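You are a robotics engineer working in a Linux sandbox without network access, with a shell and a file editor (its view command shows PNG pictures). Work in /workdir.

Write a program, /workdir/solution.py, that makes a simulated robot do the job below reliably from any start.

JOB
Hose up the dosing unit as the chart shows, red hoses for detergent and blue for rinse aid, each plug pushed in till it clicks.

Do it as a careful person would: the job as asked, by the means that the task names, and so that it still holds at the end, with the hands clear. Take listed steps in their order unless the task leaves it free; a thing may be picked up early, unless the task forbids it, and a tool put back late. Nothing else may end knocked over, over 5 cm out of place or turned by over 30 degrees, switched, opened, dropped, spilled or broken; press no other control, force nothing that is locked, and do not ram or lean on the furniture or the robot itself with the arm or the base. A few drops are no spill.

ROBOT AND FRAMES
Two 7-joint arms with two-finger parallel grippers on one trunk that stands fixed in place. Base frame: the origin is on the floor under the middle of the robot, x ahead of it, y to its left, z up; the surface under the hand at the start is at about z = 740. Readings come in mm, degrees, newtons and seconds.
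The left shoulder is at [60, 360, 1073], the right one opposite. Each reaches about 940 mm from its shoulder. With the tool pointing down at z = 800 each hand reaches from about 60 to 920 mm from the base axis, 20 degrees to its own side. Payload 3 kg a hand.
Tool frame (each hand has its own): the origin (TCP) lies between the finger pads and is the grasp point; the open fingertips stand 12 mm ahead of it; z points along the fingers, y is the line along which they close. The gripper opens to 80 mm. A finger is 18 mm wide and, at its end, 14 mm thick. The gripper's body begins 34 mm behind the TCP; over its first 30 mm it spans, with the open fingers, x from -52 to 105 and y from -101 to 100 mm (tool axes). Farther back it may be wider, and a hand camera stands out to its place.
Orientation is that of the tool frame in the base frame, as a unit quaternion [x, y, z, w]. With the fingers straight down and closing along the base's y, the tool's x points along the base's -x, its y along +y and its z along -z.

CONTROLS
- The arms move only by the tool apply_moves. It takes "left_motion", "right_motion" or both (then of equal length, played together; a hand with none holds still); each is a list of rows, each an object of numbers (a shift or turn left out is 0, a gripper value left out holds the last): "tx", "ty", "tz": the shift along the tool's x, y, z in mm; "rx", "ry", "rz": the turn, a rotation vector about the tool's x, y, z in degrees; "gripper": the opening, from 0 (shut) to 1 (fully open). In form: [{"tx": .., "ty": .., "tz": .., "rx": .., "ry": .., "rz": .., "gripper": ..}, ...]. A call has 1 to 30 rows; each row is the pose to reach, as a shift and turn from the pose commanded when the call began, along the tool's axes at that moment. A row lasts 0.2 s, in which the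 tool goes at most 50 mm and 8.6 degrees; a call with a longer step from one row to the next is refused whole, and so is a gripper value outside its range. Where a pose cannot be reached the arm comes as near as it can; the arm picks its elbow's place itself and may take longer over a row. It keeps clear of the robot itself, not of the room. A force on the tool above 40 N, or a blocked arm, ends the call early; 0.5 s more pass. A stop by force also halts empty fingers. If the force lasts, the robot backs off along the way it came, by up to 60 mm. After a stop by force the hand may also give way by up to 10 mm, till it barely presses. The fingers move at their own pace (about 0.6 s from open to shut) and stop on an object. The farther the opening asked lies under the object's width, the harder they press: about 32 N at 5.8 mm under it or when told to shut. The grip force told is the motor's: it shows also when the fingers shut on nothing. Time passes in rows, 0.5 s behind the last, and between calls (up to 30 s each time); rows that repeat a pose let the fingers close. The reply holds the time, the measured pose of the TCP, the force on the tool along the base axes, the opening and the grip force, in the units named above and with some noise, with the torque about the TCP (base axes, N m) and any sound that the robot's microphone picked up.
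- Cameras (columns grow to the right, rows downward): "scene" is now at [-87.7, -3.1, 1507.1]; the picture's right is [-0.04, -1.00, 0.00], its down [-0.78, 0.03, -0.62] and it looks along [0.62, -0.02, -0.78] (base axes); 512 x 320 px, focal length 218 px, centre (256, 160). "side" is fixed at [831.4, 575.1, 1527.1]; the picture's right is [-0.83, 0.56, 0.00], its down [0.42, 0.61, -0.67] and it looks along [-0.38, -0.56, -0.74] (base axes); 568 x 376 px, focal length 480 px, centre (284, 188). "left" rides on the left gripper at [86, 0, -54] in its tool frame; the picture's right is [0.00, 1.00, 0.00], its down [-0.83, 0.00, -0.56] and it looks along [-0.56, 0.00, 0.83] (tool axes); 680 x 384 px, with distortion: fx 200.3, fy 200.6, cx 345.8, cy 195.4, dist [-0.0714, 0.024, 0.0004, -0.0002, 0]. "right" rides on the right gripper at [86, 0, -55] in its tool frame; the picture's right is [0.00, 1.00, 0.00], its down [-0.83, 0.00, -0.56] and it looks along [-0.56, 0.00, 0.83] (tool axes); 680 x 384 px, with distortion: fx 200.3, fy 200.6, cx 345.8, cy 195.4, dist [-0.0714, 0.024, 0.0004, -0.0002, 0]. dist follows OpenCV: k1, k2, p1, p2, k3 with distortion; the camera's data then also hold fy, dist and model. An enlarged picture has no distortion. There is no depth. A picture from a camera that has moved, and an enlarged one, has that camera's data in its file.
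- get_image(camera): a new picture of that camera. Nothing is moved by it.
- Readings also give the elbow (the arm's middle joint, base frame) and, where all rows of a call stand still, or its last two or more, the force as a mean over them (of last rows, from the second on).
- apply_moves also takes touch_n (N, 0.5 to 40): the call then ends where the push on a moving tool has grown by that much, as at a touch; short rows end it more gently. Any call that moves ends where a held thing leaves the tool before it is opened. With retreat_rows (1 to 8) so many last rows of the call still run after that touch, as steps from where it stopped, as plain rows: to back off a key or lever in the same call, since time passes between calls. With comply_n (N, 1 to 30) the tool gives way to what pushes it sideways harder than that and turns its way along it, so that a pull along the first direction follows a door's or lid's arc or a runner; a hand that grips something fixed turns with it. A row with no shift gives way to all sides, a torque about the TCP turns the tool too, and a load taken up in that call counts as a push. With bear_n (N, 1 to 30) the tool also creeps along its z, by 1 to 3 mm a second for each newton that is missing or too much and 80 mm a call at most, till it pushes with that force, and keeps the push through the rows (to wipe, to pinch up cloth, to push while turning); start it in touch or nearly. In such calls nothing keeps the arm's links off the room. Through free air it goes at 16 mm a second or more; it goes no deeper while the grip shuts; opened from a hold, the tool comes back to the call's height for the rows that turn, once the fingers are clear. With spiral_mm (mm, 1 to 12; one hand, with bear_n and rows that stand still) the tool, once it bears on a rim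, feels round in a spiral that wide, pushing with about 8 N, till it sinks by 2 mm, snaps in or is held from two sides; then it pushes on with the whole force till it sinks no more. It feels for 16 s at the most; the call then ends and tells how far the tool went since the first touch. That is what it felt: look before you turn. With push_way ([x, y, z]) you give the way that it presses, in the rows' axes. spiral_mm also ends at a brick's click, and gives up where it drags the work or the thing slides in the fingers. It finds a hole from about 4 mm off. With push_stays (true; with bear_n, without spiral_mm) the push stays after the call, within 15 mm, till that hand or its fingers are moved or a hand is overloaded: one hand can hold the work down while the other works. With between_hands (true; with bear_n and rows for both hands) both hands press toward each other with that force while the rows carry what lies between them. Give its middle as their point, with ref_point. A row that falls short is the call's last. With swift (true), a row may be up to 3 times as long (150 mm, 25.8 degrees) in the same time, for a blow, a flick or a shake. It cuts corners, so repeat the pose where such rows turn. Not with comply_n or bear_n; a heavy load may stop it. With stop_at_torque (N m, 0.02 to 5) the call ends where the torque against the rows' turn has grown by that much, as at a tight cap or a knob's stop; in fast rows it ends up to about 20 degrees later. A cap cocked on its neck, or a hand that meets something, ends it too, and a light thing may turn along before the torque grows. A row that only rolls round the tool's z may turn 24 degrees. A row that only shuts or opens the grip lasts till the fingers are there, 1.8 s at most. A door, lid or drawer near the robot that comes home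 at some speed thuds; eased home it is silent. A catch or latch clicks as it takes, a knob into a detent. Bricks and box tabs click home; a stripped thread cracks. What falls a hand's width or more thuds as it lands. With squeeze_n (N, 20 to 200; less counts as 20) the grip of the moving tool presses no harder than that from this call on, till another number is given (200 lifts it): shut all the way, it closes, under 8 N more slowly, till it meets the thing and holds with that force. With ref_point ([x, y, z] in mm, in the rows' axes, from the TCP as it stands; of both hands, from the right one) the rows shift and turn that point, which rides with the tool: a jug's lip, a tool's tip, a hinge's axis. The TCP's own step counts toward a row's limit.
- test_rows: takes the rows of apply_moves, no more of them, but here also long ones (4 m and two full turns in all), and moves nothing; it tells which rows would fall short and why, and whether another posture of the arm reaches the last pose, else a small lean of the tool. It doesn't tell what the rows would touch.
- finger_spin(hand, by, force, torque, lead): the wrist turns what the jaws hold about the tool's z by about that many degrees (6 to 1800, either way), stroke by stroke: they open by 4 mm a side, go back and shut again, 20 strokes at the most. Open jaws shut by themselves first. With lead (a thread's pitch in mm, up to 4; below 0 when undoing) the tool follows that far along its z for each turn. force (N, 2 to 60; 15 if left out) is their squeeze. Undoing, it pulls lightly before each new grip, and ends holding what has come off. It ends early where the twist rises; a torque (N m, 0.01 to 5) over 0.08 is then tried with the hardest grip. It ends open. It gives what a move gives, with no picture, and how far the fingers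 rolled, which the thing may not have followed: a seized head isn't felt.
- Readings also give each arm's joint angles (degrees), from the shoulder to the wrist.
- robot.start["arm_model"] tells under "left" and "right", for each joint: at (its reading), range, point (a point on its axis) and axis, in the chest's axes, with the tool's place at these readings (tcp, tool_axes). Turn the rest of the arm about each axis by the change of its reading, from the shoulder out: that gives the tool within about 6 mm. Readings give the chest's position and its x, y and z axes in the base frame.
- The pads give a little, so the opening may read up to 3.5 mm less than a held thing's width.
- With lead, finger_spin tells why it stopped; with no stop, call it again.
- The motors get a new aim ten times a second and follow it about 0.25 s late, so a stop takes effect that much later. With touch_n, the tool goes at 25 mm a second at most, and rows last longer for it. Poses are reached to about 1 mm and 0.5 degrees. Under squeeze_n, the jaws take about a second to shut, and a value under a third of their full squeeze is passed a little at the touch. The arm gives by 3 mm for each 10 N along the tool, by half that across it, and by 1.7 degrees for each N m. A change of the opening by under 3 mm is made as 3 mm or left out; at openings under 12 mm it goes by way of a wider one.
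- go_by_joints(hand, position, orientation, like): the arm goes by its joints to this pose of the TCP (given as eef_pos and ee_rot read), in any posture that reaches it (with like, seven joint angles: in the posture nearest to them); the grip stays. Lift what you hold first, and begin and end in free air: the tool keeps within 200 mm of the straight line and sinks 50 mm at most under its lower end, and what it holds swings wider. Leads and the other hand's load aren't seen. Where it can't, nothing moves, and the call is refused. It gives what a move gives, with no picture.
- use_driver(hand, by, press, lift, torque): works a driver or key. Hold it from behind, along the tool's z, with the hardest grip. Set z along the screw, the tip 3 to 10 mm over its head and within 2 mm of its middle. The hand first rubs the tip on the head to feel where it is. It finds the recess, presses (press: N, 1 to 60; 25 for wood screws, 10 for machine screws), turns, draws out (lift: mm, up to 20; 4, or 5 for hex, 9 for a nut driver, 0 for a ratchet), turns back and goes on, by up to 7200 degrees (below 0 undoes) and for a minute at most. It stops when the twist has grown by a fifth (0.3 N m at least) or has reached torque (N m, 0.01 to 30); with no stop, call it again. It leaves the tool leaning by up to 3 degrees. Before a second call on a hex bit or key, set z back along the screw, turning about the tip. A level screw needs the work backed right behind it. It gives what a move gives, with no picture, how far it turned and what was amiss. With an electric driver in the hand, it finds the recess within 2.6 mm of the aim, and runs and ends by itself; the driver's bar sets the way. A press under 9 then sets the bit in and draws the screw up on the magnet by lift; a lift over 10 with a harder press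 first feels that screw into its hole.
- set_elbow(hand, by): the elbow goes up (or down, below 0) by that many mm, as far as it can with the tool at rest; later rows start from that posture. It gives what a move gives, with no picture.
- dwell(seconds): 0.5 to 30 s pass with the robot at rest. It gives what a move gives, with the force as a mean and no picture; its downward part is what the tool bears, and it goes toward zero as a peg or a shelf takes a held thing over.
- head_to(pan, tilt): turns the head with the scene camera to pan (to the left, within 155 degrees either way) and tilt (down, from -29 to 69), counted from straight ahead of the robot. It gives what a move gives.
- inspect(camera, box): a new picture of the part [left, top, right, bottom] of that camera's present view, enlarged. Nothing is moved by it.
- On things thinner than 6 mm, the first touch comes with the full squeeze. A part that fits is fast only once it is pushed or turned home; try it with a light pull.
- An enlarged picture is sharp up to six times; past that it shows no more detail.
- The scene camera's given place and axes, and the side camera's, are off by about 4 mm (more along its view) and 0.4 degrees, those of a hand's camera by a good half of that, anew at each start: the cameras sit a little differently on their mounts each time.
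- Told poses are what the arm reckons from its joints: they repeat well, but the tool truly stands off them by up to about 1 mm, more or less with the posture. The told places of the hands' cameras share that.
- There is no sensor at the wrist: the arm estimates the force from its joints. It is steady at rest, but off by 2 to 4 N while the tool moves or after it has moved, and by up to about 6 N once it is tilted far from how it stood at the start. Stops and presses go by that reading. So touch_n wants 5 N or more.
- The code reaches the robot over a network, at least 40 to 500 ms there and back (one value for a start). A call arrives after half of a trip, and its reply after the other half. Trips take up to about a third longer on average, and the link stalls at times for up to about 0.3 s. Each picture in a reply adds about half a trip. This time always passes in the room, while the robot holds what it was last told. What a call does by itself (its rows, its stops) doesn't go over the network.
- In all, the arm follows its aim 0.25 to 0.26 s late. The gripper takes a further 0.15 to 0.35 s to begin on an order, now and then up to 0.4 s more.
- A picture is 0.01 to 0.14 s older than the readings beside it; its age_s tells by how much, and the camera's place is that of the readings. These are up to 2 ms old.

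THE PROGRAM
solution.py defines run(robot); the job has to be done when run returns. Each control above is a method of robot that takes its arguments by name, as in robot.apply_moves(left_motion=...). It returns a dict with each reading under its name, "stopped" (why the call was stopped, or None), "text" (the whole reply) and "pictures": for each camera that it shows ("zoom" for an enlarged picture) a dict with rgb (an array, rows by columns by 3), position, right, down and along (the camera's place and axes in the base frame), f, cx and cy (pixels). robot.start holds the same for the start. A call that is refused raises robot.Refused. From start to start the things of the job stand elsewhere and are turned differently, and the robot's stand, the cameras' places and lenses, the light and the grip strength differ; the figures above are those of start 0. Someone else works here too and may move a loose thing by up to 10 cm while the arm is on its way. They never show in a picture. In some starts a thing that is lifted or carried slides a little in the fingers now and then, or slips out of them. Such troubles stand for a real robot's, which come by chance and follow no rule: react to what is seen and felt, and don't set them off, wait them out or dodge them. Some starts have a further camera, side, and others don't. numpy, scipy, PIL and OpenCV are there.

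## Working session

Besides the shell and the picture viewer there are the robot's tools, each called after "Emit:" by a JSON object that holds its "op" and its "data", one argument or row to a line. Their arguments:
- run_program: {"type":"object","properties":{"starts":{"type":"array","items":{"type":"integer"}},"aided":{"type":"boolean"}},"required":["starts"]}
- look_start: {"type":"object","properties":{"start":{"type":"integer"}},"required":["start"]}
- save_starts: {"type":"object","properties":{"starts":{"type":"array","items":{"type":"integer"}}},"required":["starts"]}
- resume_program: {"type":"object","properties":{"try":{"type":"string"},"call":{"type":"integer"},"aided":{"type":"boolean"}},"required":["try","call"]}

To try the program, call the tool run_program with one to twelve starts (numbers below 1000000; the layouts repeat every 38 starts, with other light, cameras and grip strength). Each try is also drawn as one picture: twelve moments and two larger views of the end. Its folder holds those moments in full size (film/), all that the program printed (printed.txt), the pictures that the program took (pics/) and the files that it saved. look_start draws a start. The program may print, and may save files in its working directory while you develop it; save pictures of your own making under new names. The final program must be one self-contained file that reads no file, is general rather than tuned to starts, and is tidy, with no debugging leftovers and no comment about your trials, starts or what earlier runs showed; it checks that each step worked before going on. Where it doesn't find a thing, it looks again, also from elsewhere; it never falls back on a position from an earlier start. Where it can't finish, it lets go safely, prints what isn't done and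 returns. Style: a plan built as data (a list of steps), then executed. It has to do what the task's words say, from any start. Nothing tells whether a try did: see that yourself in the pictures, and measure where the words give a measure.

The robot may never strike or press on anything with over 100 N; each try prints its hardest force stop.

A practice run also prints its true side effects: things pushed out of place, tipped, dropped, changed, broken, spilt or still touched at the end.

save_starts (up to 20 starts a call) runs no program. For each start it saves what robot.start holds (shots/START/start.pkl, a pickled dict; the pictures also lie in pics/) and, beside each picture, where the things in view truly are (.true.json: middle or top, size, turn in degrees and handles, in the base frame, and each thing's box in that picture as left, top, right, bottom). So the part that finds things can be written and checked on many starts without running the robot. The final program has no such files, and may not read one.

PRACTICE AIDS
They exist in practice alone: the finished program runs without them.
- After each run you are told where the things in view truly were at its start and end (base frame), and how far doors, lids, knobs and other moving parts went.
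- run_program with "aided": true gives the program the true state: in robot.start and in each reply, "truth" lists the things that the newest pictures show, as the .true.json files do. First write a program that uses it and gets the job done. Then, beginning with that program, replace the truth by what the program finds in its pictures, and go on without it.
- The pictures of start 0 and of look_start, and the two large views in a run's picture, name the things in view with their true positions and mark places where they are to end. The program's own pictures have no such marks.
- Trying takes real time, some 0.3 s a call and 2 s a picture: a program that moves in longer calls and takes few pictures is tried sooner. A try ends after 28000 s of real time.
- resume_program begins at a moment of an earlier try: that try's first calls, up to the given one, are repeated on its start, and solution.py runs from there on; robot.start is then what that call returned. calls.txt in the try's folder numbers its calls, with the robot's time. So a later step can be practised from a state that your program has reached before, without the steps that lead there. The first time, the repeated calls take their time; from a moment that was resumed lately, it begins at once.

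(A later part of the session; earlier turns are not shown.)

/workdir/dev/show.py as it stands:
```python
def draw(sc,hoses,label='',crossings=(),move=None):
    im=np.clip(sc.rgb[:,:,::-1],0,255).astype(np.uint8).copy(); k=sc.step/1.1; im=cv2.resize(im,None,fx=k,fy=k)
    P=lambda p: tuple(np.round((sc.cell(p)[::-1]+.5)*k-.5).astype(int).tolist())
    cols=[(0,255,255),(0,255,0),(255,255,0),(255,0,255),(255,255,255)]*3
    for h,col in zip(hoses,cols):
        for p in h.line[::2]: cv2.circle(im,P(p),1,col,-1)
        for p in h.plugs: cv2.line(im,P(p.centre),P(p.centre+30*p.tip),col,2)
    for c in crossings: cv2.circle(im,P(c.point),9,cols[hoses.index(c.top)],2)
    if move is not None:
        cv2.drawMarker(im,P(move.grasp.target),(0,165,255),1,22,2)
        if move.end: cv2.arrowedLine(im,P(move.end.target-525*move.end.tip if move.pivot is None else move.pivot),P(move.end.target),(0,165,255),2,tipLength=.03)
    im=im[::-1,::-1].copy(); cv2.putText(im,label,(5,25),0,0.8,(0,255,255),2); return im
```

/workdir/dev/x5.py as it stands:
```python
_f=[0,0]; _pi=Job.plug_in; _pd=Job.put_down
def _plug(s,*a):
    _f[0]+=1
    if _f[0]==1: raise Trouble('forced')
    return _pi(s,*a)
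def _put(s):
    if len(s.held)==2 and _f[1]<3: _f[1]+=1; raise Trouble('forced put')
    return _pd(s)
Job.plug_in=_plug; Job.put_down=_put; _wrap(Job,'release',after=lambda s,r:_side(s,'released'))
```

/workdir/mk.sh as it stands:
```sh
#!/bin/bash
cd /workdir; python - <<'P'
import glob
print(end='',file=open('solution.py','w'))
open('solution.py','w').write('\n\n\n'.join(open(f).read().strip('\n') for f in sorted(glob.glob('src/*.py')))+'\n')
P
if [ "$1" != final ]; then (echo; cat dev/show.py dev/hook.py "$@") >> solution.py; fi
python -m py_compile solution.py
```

```bash
cd /workdir && cat src/47_table.py src/50_rig.py
```

```text
SPAN = HOSE_LENGTH + 45
# Where each hand may lay its end of a hose that it lets down from hanging, to the left of the pump.
LANE_ENDS = {"left": (340, 360, 320), "right": (-290, -260, -320, -350)}

Crossing = collections.namedtuple("Crossing", "top under point sure")
Move = collections.namedtuple("Move", "cost hose hand grasp end pivot")


def crowding(plug, hoses):
    """How much these hoses are in the way of the fingers at a plug, from 0 to 1."""
    offset = np.vstack([hose.whole for hose in hoses] + [plug.centre + 99 * X]) - plug.centre
    distance = np.hypot(np.maximum(abs(offset @ plug.tip + BEHIND) - 17, 0), offset @ plug.across).min()
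    return np.clip((42 - distance) / 12, 0, 1) + max(0, 70 - distance) / 400


def encloses(outline, point):
    return cv2.pointPolygonTest(outline[:, :2].astype(np.float32), point[:2].tolist(), False) > 0


def burdens(hose, crossings):
    """How many crossings may hold a hose down; what seems to lie on top may not, unless that is sure."""
    return sum(under is hose or (top is hose and not sure) for top, under, _, sure in crossings)


def is_straight(hose):
    """Whether a hose lies stretched across the table, so that there is room for a hand at each end."""
    if len(hose.plugs) < 2:
        return False
    left, right = sorted(hose.plugs, key=lambda plug: -plug.centre[1])
    return left.centre[1] - right.centre[1] > 480 and min(left.tip[1], -right.tip[1]) > 0.75


class Table:
    """The loose hoses and how they cross, and the moves that would bring one of them closer to being mounted."""

    def __init__(self, scene, hoses, crossings, rig, wanted, tried):
        self.scene, self.hoses, self.crossings, self.rig = scene, hoses, crossings, rig
        self.wanted, self.tried = wanted, tried
        self.at, self.roomy = scene.dosing.at, {}

    def tries(self, point):
        """How often a hand has gone for this place since the last hose was taken up for mounting."""
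        return sum(np.linalg.norm(point - earlier) < 20 for earlier in self.tried)

    def stretch(self, hand, grasp):
        """How far the wrist stays from the shoulder at a grasp and just above it; the arm cannot fold much."""
        return np.linalg.norm(self.rig.arms[hand].wrist(grasp.place + 25 * Z, grasp.rot))

    def allows(self, hand, grasp, relief, least_stretch):
        """Whether an arm can bring its hand down at ease for a grasp, without touching anything else."""
        return self.stretch(hand, grasp) > least_stretch and grasp.fits(self.scene, relief) and self.rig.is_easy(hand, grasp.place, grasp.rot)

    def has_room(self, plug):
        """Whether the unit and the arm allow the mounting grasp on a plug."""
        if plug not in self.roomy:
            grasp = mounting_grasp(plug)
            self.roomy[plug] = (self.stretch("left" if plug.tip[1] > 0 else "right", grasp) > 280 and self.tries(plug.centre) < 2
                                and grasp.fits(self.scene, self.scene.fixed))
        return self.roomy[plug]

    def is_ready(self, hose):
        return (is_straight(hose) and not burdens(hose, self.crossings)
                and all(self.has_room(plug) and mounting_grasp(plug).fits(self.scene, self.scene.relief(self.hoses, plug)) for plug in hose.plugs))

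    def disorder(self, hoses, crossings):
        """What stands between these hoses and their mounting; the best hose of a wanted colour counts most."""
        faults = []
        for hose in hoses:
            others = [other for other in hoses if other is not hose]
            faults.append(2 * burdens(hose, crossings) + 3 * (2 - len(hose.plugs)) + (not is_straight(hose))
                          + sum(crowding(plug, others) + (not self.has_room(plug)) for plug in hose.plugs))
        return min([fault for fault, hose in zip(faults, hoses) if hose.colour in self.wanted], default=0) + 0.3 * sum(faults)

    def outcome(self, hose, plug, line, spot, pivot, far=None):
        """The disorder once a hose runs straight from `spot` to line[pivot], or with no pivot to `far`."""
        anchor = far if pivot is None else line[pivot]
        way = unit((spot - anchor) * (1, 1, 0))
        angle = math.degrees(math.atan2(way[1], way[0]))
        plugs = [Plug(hose.colour, spot[0], spot[1], angle)]
        plugs += [Plug(hose.colour, far[0], far[1], angle + 180)] if pivot is None else [p for p in hose.plugs if p is not plug]
        laid = Hose(plugs, anchor[None] if pivot is None else line[pivot:])
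        crossings, lifted = [], []
        for top, under, point, sure in self.crossings:
            if top is hose and (pivot is None or np.linalg.norm(line - point, axis=1).argmin() <= pivot):
                lifted.append(under)
            else:
                crossings.append(Crossing(laid if top is hose else top, laid if under is hose else under, point, sure))
        others, nose, nearness = [other for other in self.hoses if other is not hose], spot + NOSE_END * way, 0
        for other in others:
            points = cuts(anchor, nose, other.whole)
            if pivot is not None and not points:
                # Each crossing that is lifted off takes a change of sides: over the other hose, or round its end.
                swept = np.vstack([plug.centre + NOSE_END * plug.tip, line[:pivot + 1], nose])
                changes = len(cuts(swept[0], nose, other.whole)) + sum(encloses(swept, end) for end in other.whole[[0, -1]])
                points = [anchor] * ((changes + lifted.count(other)) % 2)
            crossings += [Crossing(laid, other, point, other.colour != hose.colour) for point in points]
            along, across = (other.whole - anchor) @ way, (other.whole - anchor) @ np.cross(Z, way)
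            nearness += ((along > 0) & (along < (nose - anchor) @ way) & (abs(across) < 18)).sum() / 100
        return self.disorder(others + [laid], crossings) + nearness

    def shifts(self, hose, plug, line):
        """Places to which an end can be swung, as (disorder, spot, pivot); it lifts as far as nothing lies on it."""
        free = min([len(line) - 6] + [np.linalg.norm(line - point, axis=1).argmin() for _, under, point, _ in self.crossings if under is hose]) - 3
        for pivot in {min(free, most) for most in (60, 40, 25) if free >= 10}:
            length = STRIDE * pivot
            for x in range(-275, -124, 15):
                ahead = self.at(x, 0, 0)[0] - line[pivot, 0]
                if abs(ahead) < 0.65 * length:
                    spot = line[pivot] + vec(ahead, math.copysign(math.sqrt(length ** 2 - ahead ** 2), line[0, 1] - line[pivot, 1]), 0)
                    if np.linalg.norm(spot - line[0]) > 20 and -430 < (spot - self.at(0, 0, 0))[1] < 400:
                        yield self.outcome(hose, plug, line, spot, pivot) + max(0, -240 - x) / 150, spot, line[pivot]

    def lanes(self, hand, hose):
        """Lanes along which a hand can let a hanging hose down, as (disorder, spot, far end)."""
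        for y, near, far in itertools.product(LANE_ENDS[hand], range(-250, -169, 20), (-200, -185, -215)):
            spot, tail = self.at(near, y, HOSE_Z), self.at(far, y - SIDE[hand] * SPAN, HOSE_Z)
            bias = abs(near + 195) / 400 + abs(far + 200) / 150 + abs(y - LANE_ENDS[hand][0]) / 1000
            yield self.outcome(hose, None, None, spot, None, tail) + bias, spot, tail

    def placing(self, hand, grasp, spot, anchor, relief):
        """The grasp as it is once its end of the hose lies at `spot`; None where the hand cannot put it so."""
        way = unit((spot - anchor) * (1, 1, 0))
        end = grasp.moved(spot - grasp.beyond * way, way)
        return end if self.allows(hand, end, np.where(relief < TABLE + 7, TABLE, relief), 310) else None

    def rakes(self, hose, relief):
        """The ways to draw a hose away from the unit, as (cost, hand, rake); only the farther arm can fold enough for it."""
        line = hose.line
        for i, lean, yaw in itertools.product(range(4, len(line) - 4, 2), (15, 25, 29), (0, 15, -15)):
            rake = Rake(hose.colour, line[i], unit(line[i - 2] - line[i + 2]), lean, yaw)
            behind, left, _ = rake.target - self.at(0, 0, 0)
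            if abs(rake.tip[1]) > 0.8 and behind > -130 and abs(left) < 300 and rake.fits(self.scene, relief):
                cost = abs(min(i, len(line) - i) - 7) / 50 + (lean + abs(yaw)) / 250 + (left > 0) / 5 + max(0, abs(left) - 265) / 100
                yield cost, "right" if left > 0 else "left", rake

    def moves(self):
        """For each end that can be taken its best swing and its best lane, and the ways to rake each hose."""
        now = self.disorder(self.hoses, self.crossings)
        for hose in self.hoses:
            relief, covered = self.scene.relief(self.hoses, hose), any(crossing.under is hose for crossing in self.crossings)
            for plug, line in hose.ends():
                hand = "left" if 1.5 * line[0, 1] - 0.5 * line[len(line) // 2, 1] > self.at(0, 0, 0)[1] else "right"
                grasps = list(itertools.islice((way for way in carrying_grasps(plug, line) if self.allows(hand, way[1], relief, 305)), 6))
                for hanging in (False, True)[:bool(grasps) * (1 if covered else 2)]:
                    places = sorted(self.lanes(hand, hose) if hanging else self.shifts(hose, plug, line), key=lambda place: place[0])[:25]
                    risk = hanging * (0.5 + 5 * burdens(hose, self.crossings))
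                    choices = [(value + cost + risk + 0.7 * (value > now - 0.25), grasp, spot, anchor)
                               for value, spot, anchor in places for cost, grasp in grasps
                               if np.linalg.norm(anchor - grasp.target) > 60 and (grasp.facing > 0 or not hanging)]
                    for cost, grasp, spot, anchor in sorted(choices, key=lambda choice: choice[0]):
                        if end := self.placing(hand, grasp, spot, anchor, relief):
                            yield Move(cost, hose, hand, grasp, end, None if hanging else anchor)
                            break
            for cost, hand, rake in self.rakes(hose, relief):
                yield Move(now + 0.3 + cost, hose, hand, rake, None, None)
class Trouble(Exception):
    """A move or a step did not come out as meant."""


class Rig:
    """The robot with its latest readings, and the ways to move and to look."""

    def __init__(self, robot):
        self.robot, self.readings = robot, robot.start
        self.arms = {hand: Arm(robot.start, hand) for hand in HANDS}
        self.mounts = {hand: np.zeros(6) for hand in HANDS}
        self.lenses = {hand: self.lens(hand, robot.start["pictures"][hand]) for hand in HANDS}
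        self.wall = -560.0
        self.random = np.random.default_rng(0)

    def lens(self, hand, picture):
        place, rot = self.pose(hand)
        axes = np.array([picture[k] for k in ("right", "down", "along")]) @ rot
        return (np.array(picture["position"]) - place) @ rot, axes, picture["f"], vec(picture["cx"], picture["cy"])

    def pose(self, hand):
        return vec(*self.readings[hand + "_eef_pos"]), Rotation.from_quat(self.readings[hand + "_ee_rot"]).as_matrix()

    def joints(self, hand):
        return vec(*self.readings[hand + "_joint angles"])

    def gap(self, hand):
        return self.readings[hand + "_finger_gap"]

    def call(self, control, **arguments):
        reply = getattr(self.robot, control)(**arguments)
        if "left_eef_pos" in reply:
            self.readings = reply
        return reply

    def look(self, hand, box):
        picture = self.call("inspect", camera=hand, box=[int(v) for v in box])["pictures"]["zoom"]
        return View(picture, hand, self.pose(hand)[1]).correct(self.mounts[hand])

    def look_at(self, hand, point, radius):
        """An enlarged picture of what lies within about `radius` of a point."""
        (place, rot), (offset, axes, focal, centre) = self.pose(hand), self.lenses[hand]
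        local = axes @ ((point - place) @ rot - offset)
        half = np.clip(focal * radius / local[2], 32, 190) * vec(680 / 384, 1)
        middle = np.clip(local[:2] / local[2] * focal + centre, half, vec(680, 384) - half)
        return self.look(hand, [*(middle - half), *(middle + half)])

    def grip(self, hand, opening):
        return self.call("apply_moves", **{hand + "_motion": [{"gripper": min(1, opening / 80)}] * 2})

    def glide(self, goals, step=30, opening=None, exact=True, **options):
        """Moves each given hand in a straight line to its pose; with options, a stop is the caller's to read."""
        for _ in range(4):
            ways = {}
            for hand, (place, rot) in goals.items():
                now, axes = self.pose(hand)
                ways[hand] = np.append((place - now) @ axes, Rotation.from_matrix(axes.T @ rot).as_rotvec(degrees=True))
            count = max(1, *(math.ceil(max(np.linalg.norm(w[:3]) / step, np.linalg.norm(w[3:]) / 7)) for w in ways.values()))
            extra = {} if opening is None else {"gripper": opening / 80}
            rows = {hand + "_motion": [dict(zip(("tx", "ty", "tz", "rx", "ry", "rz"), (way * i / count).tolist()), **extra)
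                                       for i in range(1, min(count, 30) + 1)] for hand, way in ways.items()}
            reply = self.call("apply_moves", **rows, **options)
            if options:
                return reply
            if reply["stopped"]:
                raise Trouble(reply["stopped"])
            if all(self.has_reached(hand, *goal) for hand, goal in goals.items()) or (not exact and count <= 30):
                return reply
        raise Trouble("an arm fell short of its pose")

    def has_reached(self, hand, place, rot):
        now, axes = self.pose(hand)
        return np.linalg.norm(now - place) < 4 and Rotation.from_matrix(axes.T @ rot).magnitude() < math.radians(2.5)

    def nearness(self, hand, q):
        """How near each posture brings the elbow and the wrist to the wall, the table or the trunk."""
        points = self.arms[hand].forward(q)[2]
        elbow, wrist = points[:, 3], points[:, 5]
        return (np.exp((self.wall + 185 - elbow[:, 1]) / 15) + np.exp((self.wall + 165 - wrist[:, 1]) / 15)
                + np.exp((1200 - elbow[:, 2]) / 60) + np.exp((90 - SIDE[hand] * elbow[:, 1]) / 50))

    def strain(self, hand, q):
        """How bad each posture is: near an obstacle, a joint's limit or a singularity, or far from the usual."""
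        arm = self.arms[hand]
        margin = np.minimum(q - arm.low, arm.high - q)
        slack = np.linalg.svd(arm.jacobian(q)[2], compute_uv=False)[:, -1]
        return (self.nearness(hand, q) + 4 * np.exp(-margin / vec(10, 10, 10, 3, 10, 10, 10)).sum(1) + 3 * np.exp(-slack / 0.08)
                + np.linalg.norm(q - vec(10, 10, 0, 135, 0, 55, 0), axis=1) / 200)

    def is_easy(self, hand, place, rot):
        """Whether an arm reaches a pose, and the one above it from which it comes down, with little strain."""
        low = self.posture(hand, place, rot, seeds=50)
        high = None if low is None else self.posture(hand, *self.arms[hand].above(place, rot), low, seeds=50)
        return high is not None and self.strain(hand, np.array([low, high])).max() < 4

    def posture(self, hand, place, rot, like=None, seeds=120):
        """The least strained posture for a pose, near a given one if asked; None if there is none."""
        arm, scatter = self.arms[hand], self.random.normal(size=(seeds, 7)) * [40, 30, 40, 20, 90, 30, 90]
        q, reached = arm.inverse(place, rot, arm.home + scatter if like is None else like + scatter * np.linspace(0, 0.7, seeds)[:, None])
        if not reached.any():
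            return None
        q = q[reached]
        return q[(self.strain(hand, q) + (0 if like is None else ((q - like) ** 2).sum(1) / 1000)).argmin()]

    def route(self, hand, goal, spread):
        """Postures on the way to a goal posture that keep the TCP on the straight line, after their mean strain."""
        arm, start = self.arms[hand], self.joints(hand)
        ends = arm.forward(np.array([start, goal]))[0]
        legs = math.ceil(max(np.abs(goal - start).max() / 45, np.linalg.norm(ends[1] - ends[0]) / 250, 0.1))
        paths, costs = start[None, None], np.zeros(1)
        for share in np.arange(1, legs + 1) / legs:
            layer = goal[None]
            if share < 1:
                seeds = start + (goal - start) * share + self.random.normal(size=(150, 7)) * spread * self.random.random((150, 1))
                layer, reached = arm.inverse(ends[0] + (ends[1] - ends[0]) * share, None, seeds, 15)
                layer = layer[reached] if reached.any() else layer
            best = np.argsort(costs)[:60]
            paths, costs, change = paths[best], costs[best], layer[None] - paths[best, -1, None]
            between = np.mean([self.nearness(hand, (layer - part * change).reshape(-1, 7)) for part in (0.25, 0.5, 0.75)], 0)
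            total = costs[:, None] + (change ** 2).sum(2) / 2000 + between.reshape(len(best), -1) + self.strain(hand, layer)
            paths, costs = np.concatenate([paths[total.argmin(0)], layer[:, None]], 1), total.min(0)
        return costs[0] / legs, paths[0, 1:]

    def swing(self, hand, place, rot, like=None):
        """Takes a hand through free air to a pose by the joints, in a good posture or one like the given."""
        arm = self.arms[hand]
        for spread in (15, 25, 35):
            goal = self.posture(hand, place, rot, like)
            if goal is None:
                raise Trouble("a pose is out of reach")
            route = self.route(hand, goal, spread)
            for wider in (35, 50, 50, 65):
                if route[0] > 7:
                    route = min(route, self.route(hand, goal, wider), key=lambda found: found[0])
            try:
                for q in route[1]:
                    tcp, axes = arm.forward(q)[:2]
                    reply = self.call("go_by_joints", hand=hand, position=tcp[0].tolist(), like=q.tolist(),
                                      orientation=Rotation.from_matrix(axes[0]).as_quat().tolist())
                    if reply["stopped"]:
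                        raise Trouble(reply["stopped"])
                break
            except self.robot.Refused:
                continue
        if not self.has_reached(hand, place, rot):
            self.glide({hand: (place, rot)}, exact=False)
```

```bash
cd /workdir && cat src/60_job.py
```

```text
# Each step joins two sockets with a hose. An end is (hand, socket, the way the hand faces in degrees from straight
# ahead); the outer socket comes first. A step waits for the sockets from which its plug would bar the hand.
PLAN = [
    dict(colour="red", waits_for=[], ends=[("left", "detergent CAN", -35), ("right", "detergent IN", -10)]),
    dict(colour="blue", waits_for=[], ends=[("right", "BOILER", 25), ("left", "rinse OUT", 5)]),
    dict(colour="blue", waits_for=["detergent CAN"], ends=[("left", "rinse CAN", -38), ("right", "rinse IN", -10)]),
    dict(colour="red", waits_for=["BOILER"], ends=[("right", "TANK", 35), ("left", "detergent OUT", 5)]),
]
TABLE_BOX = [134, 8, 557, 247]
SEATED = 12.7
PARKING = {"left": 520, "right": -400}
TURNS = 60


def upright(hand):
    return grip_frame(SIDE[hand] * Y, Z, 0)


class Job:
    """Works through the plan, looking at the table anew before each hose."""

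    def __init__(self, robot):
        self.rig, self.held, self.tried = Rig(robot), {}, []
        self.dosing = self.table = self.hose = self.move = None
        self.fruitless = 0

    def table_poses(self, place_of, yaw):
        rot = turn(Z, yaw) @ turn(Y, 15 - abs(yaw) / 4) @ DOWN
        return {hand: (place_of(205 * SIDE[hand] - 25 - 1.6 * yaw), rot) for hand in HANDS}

    def locate_unit(self):
        """Finds the dosing unit, then measures it and the cameras' mounts from three sides."""
        rig = self.rig
        for ahead, left in ((500, -15), (420, -15), (560, 60), (500, -80)):
            rig.glide(self.table_poses(lambda y: vec(ahead, left + y, 1080), 0), exact=False)
            guess = find_unit([rig.look(hand, TABLE_BOX) for hand in HANDS])
            if guess is None:
                continue
            views = []
            for yaw in (-50, 50, 0):
                rig.glide(self.table_poses(lambda y: guess.at(-90, y, 1080), yaw), exact=False)
                views += [rig.look_at(hand, guess.poses[part][0], 120)
                          for hand, part in (("left", "cans"), ("left", "pump"), ("right", "pump"), ("right", "block"))]
            if fit := calibrate(views, guess):
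                self.dosing, rig.mounts = fit
                rig.wall = self.dosing.at(0, WALL, 0)[1]
                return
        raise Trouble("the dosing unit was not found")

    def survey(self, yaw):
        """Looks at the table with both hands' cameras, and makes out the hoses and how they cross."""
        poses = self.table_poses(lambda y: self.dosing.at(-90, y, 1080), yaw)
        for hand in sorted(HANDS, key=lambda hand: SIDE[hand] * self.rig.pose(hand)[0][1]):
            self.rig.swing(hand, *poses[hand])
        views = [self.rig.look(hand, TABLE_BOX) for hand in HANDS]
        if loose := {name for name in self.dosing.plugged if self.dosing.looks_empty(name, views)}:
            self.dosing.plugged -= loose
            raise Trouble(f"no plug is seen in {' and '.join(loose)}")
        scene = Scene(views, self.dosing, self.dosing.at(-345, -600, 0), self.dosing.at(20, 450, 0), 1.5)
        hoses = scene.find_hoses()
        crossings = [self.crossing(scene, pair, *meeting) for pair in itertools.combinations(hoses, 2) for meeting in meetings(*pair)]
        self.table = Table(scene, hoses, crossings, self.rig, [step["colour"] for step in self.next_steps()], self.tried)

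    def crossing(self, scene, pair, point, shared):
        """Which of two hoses lies on top at a point; two of one colour take a closer look, and it stays in doubt."""
        alike = pair[0].colour == pair[1].colour
        views = [self.rig.look_at(scene.nearest_view(point).hand, point, 50)] if alike else scene.views
        close = Scene(views, self.dosing, point - 45, point + 45, 0.6)
        top, under = sorted(pair, key=lambda hose: close.dimming(hose, point))
        return Crossing(top, under, point, not alike and shared < 35 and close.dimming(top, point) < 0.45)

    def look_closely(self, hand, grasp):
        """The grasp, corrected by a picture from close above."""
        view = self.rig.look_at(hand, grasp.target, 60)
        scene = Scene([view], self.dosing, grasp.target - 60, grasp.target + 60, 0.7)
        if grasp.width == PLUG_WIDTH:
            for plug in scene.plugs:
                if plug.colour == grasp.colour and np.linalg.norm(plug.centre - grasp.target) < 15 and plug.tip @ grasp.tip > 0.9:
                    return grasp.moved(plug.centre, plug.tip)
        else:
            points = scene.grid[scene.tints[grasp.colour] > 0.5]
            points = points[np.linalg.norm(points - grasp.target, axis=1) < 12]
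            if len(points) > 80:
                return grasp.moved(points.mean(0), grasp.tip)
        raise Trouble("the hose no longer lies where it was seen")

    def park(self, hand):
        self.rig.swing(hand, *self.rig.arms[hand].unfolded(self.dosing.at(-170, PARKING[hand], 1080), turn(Z, -45 * SIDE[hand]) @ DOWN))

    def drift(self, hand, place, rot, **options):
        """Moves a hand straight through free air, as near to a pose as the arm can easily go."""
        self.rig.glide({hand: self.rig.arms[hand].unfolded(place, rot)}, exact=False, **options)

    def come_down(self, hand, grasp):
        """Sets the fingers down as the grasp, or the rake, asks after a close look; gives it as corrected."""
        rig = self.rig
        self.tried.append(grasp.target)
        rig.swing(hand, *rig.arms[hand].above(grasp.place, grasp.rot), rig.posture(hand, grasp.place, grasp.rot))
        # A hand that has to look from aside also draws back, or a finger would hide the plug.
        aside = rig.arms[hand].unfolded(grasp.place + 70 * Z, grasp.rot)[0][0] - grasp.place[0]
        back = min(aside, max(0, 60 * grasp.rot[2, 0])) * unit(grasp.rot[:, 0] * (1, 1, 0))
        self.drift(hand, grasp.place + 70 * Z - back, grasp.rot, opening=grasp.looking)
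        grasp = self.look_closely(hand, grasp)
        self.drift(hand, grasp.place + 60 * Z, grasp.rot, step=3, opening=grasp.opening)
        rig.glide({hand: (grasp.place + 22 * Z, grasp.rot)}, step=5, touch_n=15)
        for _ in range(2):
            rig.glide({hand: (grasp.place, grasp.rot)}, step=3, touch_n=7)
            if rig.pose(hand)[0][2] < grasp.place[2] + grasp.leeway:
                return grasp
            rig.glide({hand: (rig.pose(hand)[0] + 5 * Z, grasp.rot)})
        raise Trouble("a finger came down on something")

    def take(self, hand, grasp, slack=1.5):
        grasp = self.come_down(hand, grasp)
        self.rig.grip(hand, 0)
        if not grasp.width - 3.5 < self.rig.gap(hand) < grasp.width + slack:
            raise Trouble("the fingers did not shut on the hose as they should")
        self.held[hand] = grasp

    def lift(self, hand):
        """Takes a hand up off the table or a socket, and away from the unit."""
        place, rot = self.rig.pose(hand)
        front = self.dosing.at(-130, 0, 0)[0]
        if place[2] < 920:
            self.rig.glide({hand: (place + 25 * Z, rot)}, step=15, exact=False)
            self.drift(hand, place + 55 * Z, rot)
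        if place[0] > front:
            self.drift(hand, vec(front, place[1], max(self.rig.pose(hand)[0][2], TABLE + 90)), rot)

    def let_go(self, hand, way, opening):
        """Opens the fingers a little, draws the hand back and opens them fully."""
        self.held.pop(hand, None)
        self.rig.grip(hand, opening)
        place, rot = self.rig.pose(hand)
        self.rig.glide({hand: (place + 30 * way, rot)}, step=15, exact=False)
        self.drift(hand, place + 100 * way, rot)
        self.rig.grip(hand, 80)

    def lower(self, ends):
        """Lowers the held ends onto the table in the given grasps."""
        self.rig.glide({hand: (end.place + 25 * Z, end.rot) for hand, end in ends.items()})
        for hand, end in ends.items():
            self.rig.glide({hand: (end.place + Z, end.rot)}, step=5, touch_n=7)

    def set_down(self, ends):
        self.lower(ends)
        for hand, end in ends.items():
            self.let_go(hand, Z, end.opening)

    def rake_out(self, hand, rake):
        """Draws a hose away from the unit with the shut fingertips."""
        self.rig.grip(hand, 0)
        rake = self.come_down(hand, rake)
        self.rig.glide({hand: (rake.place - 70 * X, rake.rot)}, step=8, exact=False)
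        self.rig.glide({hand: (rake.place - 60 * X + 120 * Z, rake.rot)}, step=20, exact=False)

    def overhangs(self, hand, colour):
        """Whether the free hand sees a hose of this colour across the table's edge, where none was at the last survey."""
        strip = level_grid(self.dosing.at(EDGE - 15, -450, 0), self.dosing.at(EDGE + 3, 400, 0), HOSE_Z, 2)
        rgb, inside = self.rig.look_at(hand, self.dosing.at(EDGE, 50 * SIDE[hand], TABLE), 250).sample(strip)
        before = self.table.scene.read(self.table.scene.tints[colour], strip).max(0) > 0.5
        now = (tint(rgb, colour) * inside > 0.5).sum(0)
        return now[~ndimage.binary_dilation(before, iterations=8)].sum() > 8

    def hang(self, hand, end):
        """Lifts the held end till the hose hangs free, and lets the hose down straight along a lane."""
        rig, length = self.rig, SPAN - end.beyond

        def waypoint(back, up, lean=0, margin=0):
            place = np.maximum(end.place + length * (up * Z - back * end.tip), (self.dosing.at(EDGE + margin, 0, 0)[0], -np.inf, 0))
            return rig.arms[hand].unfolded(place, turn(X, -SIDE[hand] * lean) @ end.rot)

        lean = next((lean for lean in (30, 45, 60) if rig.posture(hand, *waypoint(1.0, 1.03, lean)) is not None), 75)
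        for margin in (85, 130, 160):
            rig.swing(hand, *waypoint(0.25, 0.45))
            rig.swing(hand, *waypoint(1.0, 1.0, lean, margin))
            rig.call("dwell", seconds=5)
            rig.glide({hand: waypoint(0.8, 0.85, 0.7 * lean, margin)}, exact=False)
            rig.swing(hand, *waypoint(0.35, 0.4, 0, margin / 2), rig.posture(hand, end.place, end.rot))
            self.lower({hand: end})
            if not self.overhangs(OTHER[hand], end.colour):
                break
            self.lift(hand)
        self.let_go(hand, Z, end.opening)

    def swing_over(self, hand, end, pivot):
        """Lifts the held end off whatever it lies on, as far as the pivot, and lays it down in a new direction."""
        rig, length, front = self.rig, np.linalg.norm(end.target - pivot), self.dosing.at(-130, 0, 0)[0]
        last = rig.posture(hand, end.place, end.rot)
        for towards, out, up, like in ((self.held[hand], 0.6, 0.7, None), (end, 0.6, 0.7, last), (end, 0.87, 0.4, last)):
            place = pivot + length * out * unit(towards.target - pivot) + max(length * up, 70) * Z
            rig.swing(hand, *rig.arms[hand].unfolded(np.minimum(place, (front, np.inf, np.inf)), end.rot), like)
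        self.set_down({hand: end})

    def put_down(self):
        """Lays down what the hands hold: as the present move has it, or else along the best lane."""
        hand, *others = sorted(self.held, reverse=True)
        if self.move:
            end, pivot = self.held[hand].moved(self.move.end.target, self.move.end.tip), self.move.pivot
            return self.hang(hand, end) if pivot is None else self.swing_over(hand, end, pivot)
        _, spot, tail = min(self.table.lanes(hand, self.hose), key=lambda lane: lane[0])
        way = unit(spot - tail)
        if not others:
            return self.hang(hand, self.held[hand].moved(spot, way))
        middle = np.mean([self.rig.pose(hand)[0] for hand in HANDS], 0)
        for hand in HANDS:
            self.rig.swing(hand, *self.carrying_pose(hand, middle))
        self.rig.glide({hand: self.carrying_pose(hand, (spot + tail) / 2) for hand in HANDS}, exact=False)
        self.set_down({"right": self.laying("right", spot, way), "left": self.laying("left", tail, -way)})

    def laying(self, hand, spot, tip):
        """The grasp that lays a held plug down near a spot; if the plug has slid out, the fingers hold the hose behind it."""
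        grasp = self.held[hand]
        if self.rig.gap(hand) < PLUG_WIDTH - 3.5:
            grasp = Grasp(grasp.colour, grasp.target, tip, HOSE_WIDTH, rise=6, beyond=80)
        return grasp.moved(spot - (8 + grasp.beyond) * tip, tip)

    def rearrange(self, move):
        """Makes one of the table's moves, which lays a hose better for mounting."""
        self.hose, self.move = move.hose, move
        self.park(OTHER[move.hand])
        if move.end is None:
            return self.rake_out(move.hand, move.grasp)
        self.take(move.hand, move.grasp, slack=0.29 * move.grasp.width)
        self.lift(move.hand)
        self.put_down()

    def carrying_pose(self, hand, middle):
        """The pose in which a hand holds its plug while the hose hangs slack between both hands."""
        left = max(middle[1] + 170 * SIDE[hand], self.rig.wall + 280)
        return vec(max(self.dosing.at(-190, 0, 0)[0], 400), left, 980), upright(hand)

    def check_grip(self, hand, name):
        """How the plug sits in the fingers, provided that it can go into a socket so with the hand above the table."""
        grip = measure_grip(self.rig.look(hand, GRIP_BOX), self.rig.pose(hand)[0], self.held[hand].colour)
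        flattest = 37 if name in PARTS["block"]["sockets"] else 32
        if grip is None or not ((grip > (flattest, 3, -3)) & (grip < (68, 17, 14))).all():
            raise Trouble("a plug has shifted in the fingers")
        return grip

    def seat(self, name, facing, grip):
        """The pose of a hand that holds a plug home in a socket with this grip, and the level way it faces."""
        way, (slant, behind, above) = heading(facing + self.dosing.poses["pump"][1]), grip
        return self.dosing.socket(name) - above * way + (SEATED + behind) * Z, grip_frame(-Z, -way, slant), way

    def plug_in(self, hand, name, facing):
        """Pushes the held plug into a socket till it clicks, and lets go of it."""
        rig, (seat, rot, way) = self.rig, self.seat(name, facing, self.check_grip(hand, name))
        rig.swing(hand, seat - 70 * way + 100 * Z, rot, rig.posture(hand, seat, rot))
        for lean in (0, 0, 2, -2):
            rig.glide({hand: (seat + 50 * Z, rot)})
            seat, rot, _ = self.seat(name, facing, self.check_grip(hand, name) + (lean, 0, 0))
            rig.glide({hand: (seat + 19 * Z, rot)}, step=15)
            reply = rig.call("apply_moves", **{hand + "_motion": [{}] * 3}, bear_n=30, spiral_mm=5, push_way=(rot.T @ -Z).tolist())
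            if "snap" in reply["text"]:
                self.dosing.plugged.add(name)
                self.let_go(hand, -rot[:, 2], 25)
                return self.park(hand)
        raise Trouble(f"the plug did not click into {name}")

    def unplug(self, colour, hand, name, facing):
        """Takes a plug out of its socket again, so that its hose can be laid out anew."""
        rig, (seat, rot, way) = self.rig, self.seat(name, facing, USUAL_GRIP)
        rig.swing(hand, seat - 90 * rot[:, 2], rot, rig.posture(hand, seat, rot))
        rig.glide({hand: (seat - 45 * rot[:, 2], rot)}, step=15, opening=34)
        rig.glide({hand: (seat, rot)}, step=5, touch_n=10)
        rig.grip(hand, 0)
        if abs(rig.gap(hand) - PLUG_WIDTH + 1) > 2.5:
            self.let_go(hand, -rot[:, 2], 34)
            raise Trouble(f"the plug in {name} could not be taken")
        self.held[hand] = mounting_grasp(Plug(colour, 0, 0, 0))
        rig.glide({hand: (seat + 25 * Z, rot)}, step=2)
        self.dosing.plugged.remove(name)
        rig.glide({hand: (seat + 50 * Z, rot)})
        rig.glide({hand: (seat - 70 * way + 100 * Z, rot)}, exact=False)

    def connect(self, step, hose):
        """Takes a hose by both plugs and pushes them into the step's sockets."""
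        rig, self.hose, self.move = self.rig, hose, None
        self.park("right")
        for hand, plug in zip(HANDS, sorted(hose.plugs, key=lambda plug: -plug.centre[1])):
            self.take(hand, mounting_grasp(plug))
        self.tried.clear()
        for rise in (25, 45):
            poses = {hand: (rig.pose(hand)[0] + rise * vec(0, -0.2 * SIDE[hand], 1), rig.pose(hand)[1]) for hand in HANDS}
            rig.glide({hand: rig.arms[hand].unfolded(*pose) if rise > 25 else pose for hand, pose in poses.items()}, exact=False)
        first, socket, _ = step["ends"][0]
        rig.glide({hand: self.carrying_pose(hand, self.dosing.socket(socket) - 90 * SIDE[first] * Y) for hand in HANDS}, exact=False)
        self.check_grip(*step["ends"][1][:2])
        for end in step["ends"]:
            self.plug_in(*end)

    def advance(self):
        """Does the most useful next thing: connects a hose, or lays one ready for that."""
        table, moves = self.table, list(self.table.moves())
        fetches = [move for move in moves if len(move.hose.plugs) < 2 and move.end and move.pivot is None and not table.tries(move.grasp.target)]
        for step, hose in itertools.product(self.next_steps(), table.hoses):
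            if hose.colour == step["colour"] and table.is_ready(hose) and not fetches:
                self.fruitless = 0
                return self.connect(step, hose)
        self.fruitless = 0 if moves else self.fruitless + 1
        if not moves:
            return print("No hose can be taken as seen from here.")
        self.rearrange(min(fetches or moves, key=lambda move: move.cost + 0.4 * table.tries(move.grasp.target) + self.rig.random.random() * len(self.tried) / 20))

    def recover(self):
        """After trouble: takes a half-mounted hose off again, puts back what the hands hold, and leaves them clear."""
        rig = self.rig
        rig.call("dwell", seconds=1)
        self.tried += self.tried[-1:]
        if self.move and self.move.pivot is not None:
            self.move = self.move._replace(end=self.move.grasp)
        for hand in HANDS:
            if hand not in self.held or rig.gap(hand) < 2:
                self.held.pop(hand, None)
                rig.grip(hand, max(rig.gap(hand), 29))
            self.lift(hand)
        for hand in HANDS:
            if hand not in self.held:
                rig.grip(hand, 80)
                self.park(hand)
        for step in self.open_steps():
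            for hand, name, facing in step["ends"]:
                if name in self.dosing.plugged and hand not in self.held:
                    if OTHER[hand] in self.held:
                        rig.swing(OTHER[hand], *self.carrying_pose(OTHER[hand], self.dosing.socket(name) - 90 * SIDE[hand] * Y))
                    self.move = None
                    self.unplug(step["colour"], hand, name, facing)
        if self.held:
            self.put_down()

    def release(self):
        """The plainest way to empty the hands: each goes down upright in front of the unit and opens just above the table."""
        rig = self.rig
        for hand in list(self.held):
            with contextlib.suppress(Trouble, rig.robot.Refused):
                self.lift(hand)
                spot = self.dosing.at(-170, 0, 0) * X + rig.pose(hand)[0] * Y
                rig.swing(hand, *rig.arms[hand].unfolded(spot + (TABLE + 120) * Z, upright(hand)))
                self.drift(hand, spot + (TABLE + 25) * Z, upright(hand), step=5, touch_n=7)
            with contextlib.suppress(Trouble, rig.robot.Refused):
                self.let_go(hand, Z, 40)

    def give_up(self):
        """Lets go of what the hands still hold, and says what is left undone."""
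        self.release()
        for step in self.open_steps():
            print(f"Not done: the {step['colour']} hose between {step['ends'][0][1]} and {step['ends'][1][1]}.")

    def open_steps(self):
        return [step for step in PLAN if any(name not in self.dosing.plugged for _, name, _ in step["ends"])]

    def next_steps(self):
        return [step for step in self.open_steps() if self.dosing.plugged.issuperset(step["waits_for"])]

    def work(self):
        """Looks and acts in turns till every step of the plan is seen to be done; False if that does not come about."""
        troubles = 0
        for _ in range(TURNS):
            if self.fruitless == 6 or troubles == 8:
                break
            try:
                if troubles > 3:
                    self.release()
                if troubles:
                    self.recover()
                troubles = 0
                self.survey((0, -30, 30)[self.fruitless % 3] if self.open_steps() else 0)
                if not self.open_steps():
                    return True
                self.advance()
            except (Trouble, self.rig.robot.Refused) as trouble:
                print(f"Trying anew: {str(trouble).split(';')[0]}.")
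                troubles += 1
        return False


def run(robot):
    job = Job(robot)
    try:
        job.locate_unit()
    except (Trouble, robot.Refused) as trouble:
        return print(f"No hose is connected: {trouble}.")
    if job.work():
        print("All four hoses have clicked in and are seen in their sockets.")
    else:
        job.give_up()
```

```bash
cd /workdir && cat dev/hook.py && cat dev/ev.sh && ./mk.sh dev/x5.py && echo built
```

```text
# ---- dev instrumentation
import pickle, traceback
np.set_printoptions(precision=1,suppress=True,linewidth=200)
_log=open('log.txt','w'); _n=[0]; _calls=[0]
def LOG(*a): print(*a,file=_log,flush=True)
def _save(name,rgb,flip=False):
    _n[0]+=1; im=np.clip(rgb[:,:,::-1],0,255).astype(np.uint8)
    cv2.imwrite('d%02d_%s.jpg'%(_n[0],name.replace(' ','_')),im[::-1,::-1] if flip else im)
_call=Rig.call
def _logged(s,control,**k):
    _calls[0]+=1
    try: r=_call(s,control,**k)
    except s.robot.Refused as e: LOG('  #%d REFUSED'%_calls[0],control,str(e)[:200]); raise
    if control in('inspect','get_image'): return r
    hs=[h for h in HANDS if h+'_motion' in k or k.get('hand')==h]
    LOG('  #%d %.0fs'%(_calls[0],r['time']),control[:5],*['%s %s q%s g%.1f F%s'%(h[0],s.pose(h)[0],s.joints(h).astype(int),s.gap(h),vec(*r[h+'_force']).astype(int)) for h in hs],[x for x in k if x in('touch_n','bear_n')] or '',(r['stopped'] or '')[:110],*[l for l in r['text'].split('\n') if 'heard' in l or 'since' in l or 'short' in l])
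    return r
Rig.call=_logged
def _wrap(cls,name,before=None,after=None):
    f=getattr(cls,name)
    def g(s,*a,**k):
        LOG(name,*[x if isinstance(x,(str,int,float)) else (x.target,x.tip,x.width,x.style) if isinstance(x,Grasp) else x.target if isinstance(x,Rake) else x if isinstance(x,dict) else '' for x in a])
        if before: before(s,*a)
        r=f(s,*a,**k)
        if after: after(s,r,*a)
        return r
    setattr(cls,name,g)
def _side(s,name):
    if 'side' in s.rig.robot.start['pictures']:
        c=s.rig.robot.start['pictures']['side']; Q=(s.dosing.at(-90,0,850)-c['position']); u=c['cx']+c['f']*(Q@c['right'])/(Q@c['along']); v=c['cy']+c['f']*(Q@c['down'])/(Q@c['along'])
        l=int(np.clip(u-200,0,568-400)); t=int(np.clip(v-135,0,376-265))
        _save(name,s.rig.call('inspect',camera='side',box=[l,t,l+400,t+265])['pictures']['zoom']['rgb'])
    else: _save(name,s.rig.call('inspect',camera='scene',box=[130,50,400,219])['pictures']['zoom']['rgb'])
def _surveyed(s,r,*a):
    T=s.table; sc=T.scene; H=T.hoses; _n[0]+=1; s._k=_n[0]; cv2.imwrite('d%02d_top.jpg'%_n[0],draw(sc,H,'',T.crossings))
    pickle.dump(([dict(v.__dict__,rgb=np.clip(v.rgb,0,255).astype(np.uint8)) for v in sc.views],s.dosing.poses,s.dosing.plugged),open('s%02d.pkl'%_n[0],'wb'))
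    LOG('   hoses',[(h.colour,sum(c.under is h for c in T.crossings),[(p.centre-s.dosing.at(0,0,0))[:2].round().tolist()+[round(p.angle)] for p in h.plugs]) for h in H])
def _moved(s,m):
    T=s.table; cv2.imwrite('d%02d_top.jpg'%s._k,draw(T.scene,T.hoses,'R' if m.end is None else 'H' if m.pivot is None else 'S',T.crossings,m)); _ev.append('R' if m.end is None else 'H' if m.pivot is None else 'S')
_ev=[]
_wrap(Job,'survey',after=_surveyed)
_wrap(Job,'rearrange',before=_moved)
_wrap(Job,'locate_unit',after=lambda s,r:LOG({k:(v[0],round(v[1],2)) for k,v in s.dosing.poses.items()},s.rig.mounts))
_wrap(Job,'look_closely',after=lambda s,r,h,g:LOG('   corrected',r.target-g.target,r.tip))
_wrap(Job,'connect',before=lambda s,st,h:_ev.append(str(PLAN.index(st))))
_wrap(Job,'recover',before=lambda s:_ev.append('!'))
_wrap(Job,'unplug',before=lambda s,*a:_ev.append('u'))
for _k in('take','hang','swing_over','plug_in','let_go','park','rake_out','advance'): _wrap(Job,_k)
_run=run
def run(robot):
    try: _run(robot)
    except Exception as e:
        LOG(traceback.format_exc()); print('EXC',repr(e)[:150])
    print(''.join(_ev))
#!/bin/bash
# events of a run
for d in "$@"; do echo "== $d"; grep -E "^(take|hang|rake|connect|recover|plug_in|unplug|swing_over)|stopped in|REFUSED|short|heard: [^s]" /workdir/runs/$d/log.txt | grep -v -E "changed by as much|bears again.*snap" | sed -E 's/array//g; s/ +/ /g; s/\{.*\}//; s/out of reach, approached as far as the arm can//' | cut -c1-${W:-230}; done
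built
```

Emit:
{"op": "run_program", "data": {
  "starts": [1022]
}}

```text
start 1022: the program ran to its end; ended at 897 s after 458 calls; force stops 0; side effects: none; picture: runs/031_start1022/film.png
truly, at the start (base frame, mm): red hose middle [361.0, 142.0, 744.0]; red hose plug middle [389.0, 402.0, 748.0], turned 29.0 degrees; red hose plug middle [309.0, -114.0, 748.0], turned -101.0 degrees; blue hose middle [373.0, -31.0, 746.0]; blue hose plug middle [306.0, 222.0, 748.0], turned -44.0 degrees; blue hose plug middle [378.0, -290.0, 748.0], turned -106.0 degrees; red hose middle [430.0, -66.0, 745.0]; red hose plug middle [441.0, 197.0, 749.0], turned 88.0 degrees; red hose plug middle [419.0, -329.0, 748.0], turned -75.0 degrees; blue hose middle [449.0, 52.0, 744.0]; blue hose plug middle [411.0, 313.0, 748.0], turned -73.0 degrees; blue hose plug middle [487.0, -209.0, 748.0], turned -65.0 degrees; blanking plug middle [558.0, -235.0, 798.0], turned 90.0 degrees; hose chart middle [774.0, -101.0, 903.0], turned -101.0 degrees; cross divider middle [585.0, 567.0, 771.0], turned -90.0 degrees; cross divider middle [535.0, 567.0, 771.0], turned -90.0 degrees
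truly, at the end (base frame, mm): red hose middle [578.0, 120.0, 959.0]; red hose plug middle [550.0, 245.0, 875.0], turned 145.0 degrees; red hose plug middle [548.0, 110.0, 838.0], turned -10.0 degrees; blue hose middle [606.0, -152.0, 934.0]; blue hose plug middle [548.0, -70.0, 838.0], turned -175.0 degrees; blue hose plug middle [558.0, -187.0, 798.0], turned 25.0 degrees; red hose middle [581.0, -125.0, 923.0]; red hose plug middle [547.0, 54.0, 838.0], turned -175.0 degrees; red hose plug middle [558.0, -283.0, 798.0], turned 35.0 degrees; blue hose middle [579.0, 138.0, 960.0]; blue hose plug middle [550.0, 325.0, 875.0], turned 142.0 degrees; blue hose plug middle [548.0, -14.0, 838.0], turned -100.0 degrees; blanking plug middle [558.0, -235.0, 798.0], turned 90.0 degrees; hose chart middle [774.0, -101.0, 903.0], turned -101.0 degrees; stacking post middle [378.0, 480.0, 785.0], turned 90.0 degrees
Trying anew: forced.
Trying anew: forced put.
Trying anew: forced put.
Trying anew: forced put.
Trying anew: a plug has shifted in the fingers.
All four hoses have clicked in and are seen in their sockets.
1!!!!0S1!1H3H2
```

```bash
cd /workdir && ls runs/031_start1022 | head -50; grep -n -A28 "^release" runs/031_start1022/log.txt | cut -c1-220
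```

```text
calls.txt
d01_top.jpg
d02_released.jpg
d03_top.jpg
d04_top.jpg
d05_top.jpg
d06_top.jpg
d07_top.jpg
d08_top.jpg
d09_top.jpg
d10_top.jpg
d11_top.jpg
film
film.png
log.txt
pics
printed.txt
s01.pkl
s03.pkl
s04.pkl
s05.pkl
s06.pkl
s07.pkl
s08.pkl
s09.pkl
s10.pkl
s11.pkl
solution.py
44:release
45-  #47 82s go_by l [378.1  72.2 859.9] q[ 28   4  13 151  -3  24 -45] g16.3 F[ 1 -1  1]  
46-  #48 86s apply l [377.2  73.1 773.1] q[ 31  20   7 148 -12  11 -38] g16.3 F[-1 -2 -1] ['touch_n'] stopped in row 19 (left hand): the force on the tool changed by as much as was asked; the commanded pose now l
47-let_go left  40
48-  #49 88s apply l [377.2  73.  773.2] q[ 31  20   7 148 -12  11 -38] g40.3 F[-1 -2  0]  
49-  #50 90s apply l [377.5  72.9 803.9] q[ 28  14  11 149  -9  16 -40] g40.3 F[ 0 -2 -2]  
50-  #51 91s apply l [377.   73.4 873.1] q[ 26   2  15 151   0  27 -47] g40.3 F[ 0  0 -2]  
51-  #52 93s apply l [377.1  73.4 873. ] q[ 26   2  15 151  -1  27 -47] g79.9 F[ 0  0 -2]  
52-  #53 95s go_by r [ 387.8 -266.6  860.1] q[ -1  -8  18 166   7  20 -79] g16.3 F[0 0 1]  
53-  #54 100s apply r [ 378.6 -267.   772.3] q[  7  13   3 164 -21   1 -57] g16.3 F[0 0 2] ['touch_n'] stopped in row 20 (right hand): the force on the tool changed by as much as was asked; the commanded pose now 
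54-let_go right  40
55-  #55 102s apply r [ 378.6 -267.3  772.4] q[  7  13   3 164 -21   1 -57] g40.3 F[0 0 2]  
56-  #56 103s apply r [ 378.4 -267.4  802.2] q[ -3   5  16 166 -12   7 -65] g40.3 F[0 0 1]  
57-  #57 105s apply r [ 386.7 -267.1  872.1] q[ -3 -11  21 166  10  23 -81] g40.3 F[-1  0 -1]  
58-  #58 107s apply r [ 387.  -267.1  872.1] q[ -3 -11  21 166  10  23 -81] g79.9 F[-1  0 -1]  
59-recover
60-  #60 109s dwell  
61-  #61 111s apply l [377.1  73.1 873. ] q[ 26   2  15 151  -1  27 -47] g79.9 F[-1  0  0]  
62-  #62 112s apply l [376.6  73.3 898. ] q[ 26  -2  16 150   1  31 -48] g79.9 F[ 0  0 -1]  
63-  #63 113s apply l [377.2  72.3 928.2] q[ 26  -6  16 150   3  36 -50] g79.9 F[0 0 0]  
64-  #64 115s apply r [ 386.9 -267.1  872.1] q[ -3 -11  21 166  10  23 -81] g79.9 F[-1  0  0]  
65-  #65 116s apply r [ 386.9 -267.4  897.3] q[ -1 -16  20 166  11  29 -82] g79.9 F[1 0 0]  
66-  #66 117s apply r [ 386.8 -266.6  927. ] q[  0 -22  19 165  12  36 -82] g79.9 F[0 0 0]  
67-  #67 119s apply l [377.3  72.3 928.1] q[ 26  -6  16 149   3  36 -50] g79.9 F[0 1 0]  
68-park left
69-  #68 120s go_by l [ 377.5  306.5 1004.5] q[ 10 -28   0 155  -2  64 -56] g79.9 F[ 0  0 -1]  
70-  #69 122s go_by l [ 377.5  539.8 1080. ] q[ -6 -35 -21 148 -13  65 -63] g79.9 F[ 0 -2  0]  
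71-  #70 124s apply r [ 386.4 -266.9  927.4] q[  0 -23  19 165  12  36 -82] g79.9 F[1 1 0]  
72-park right
```

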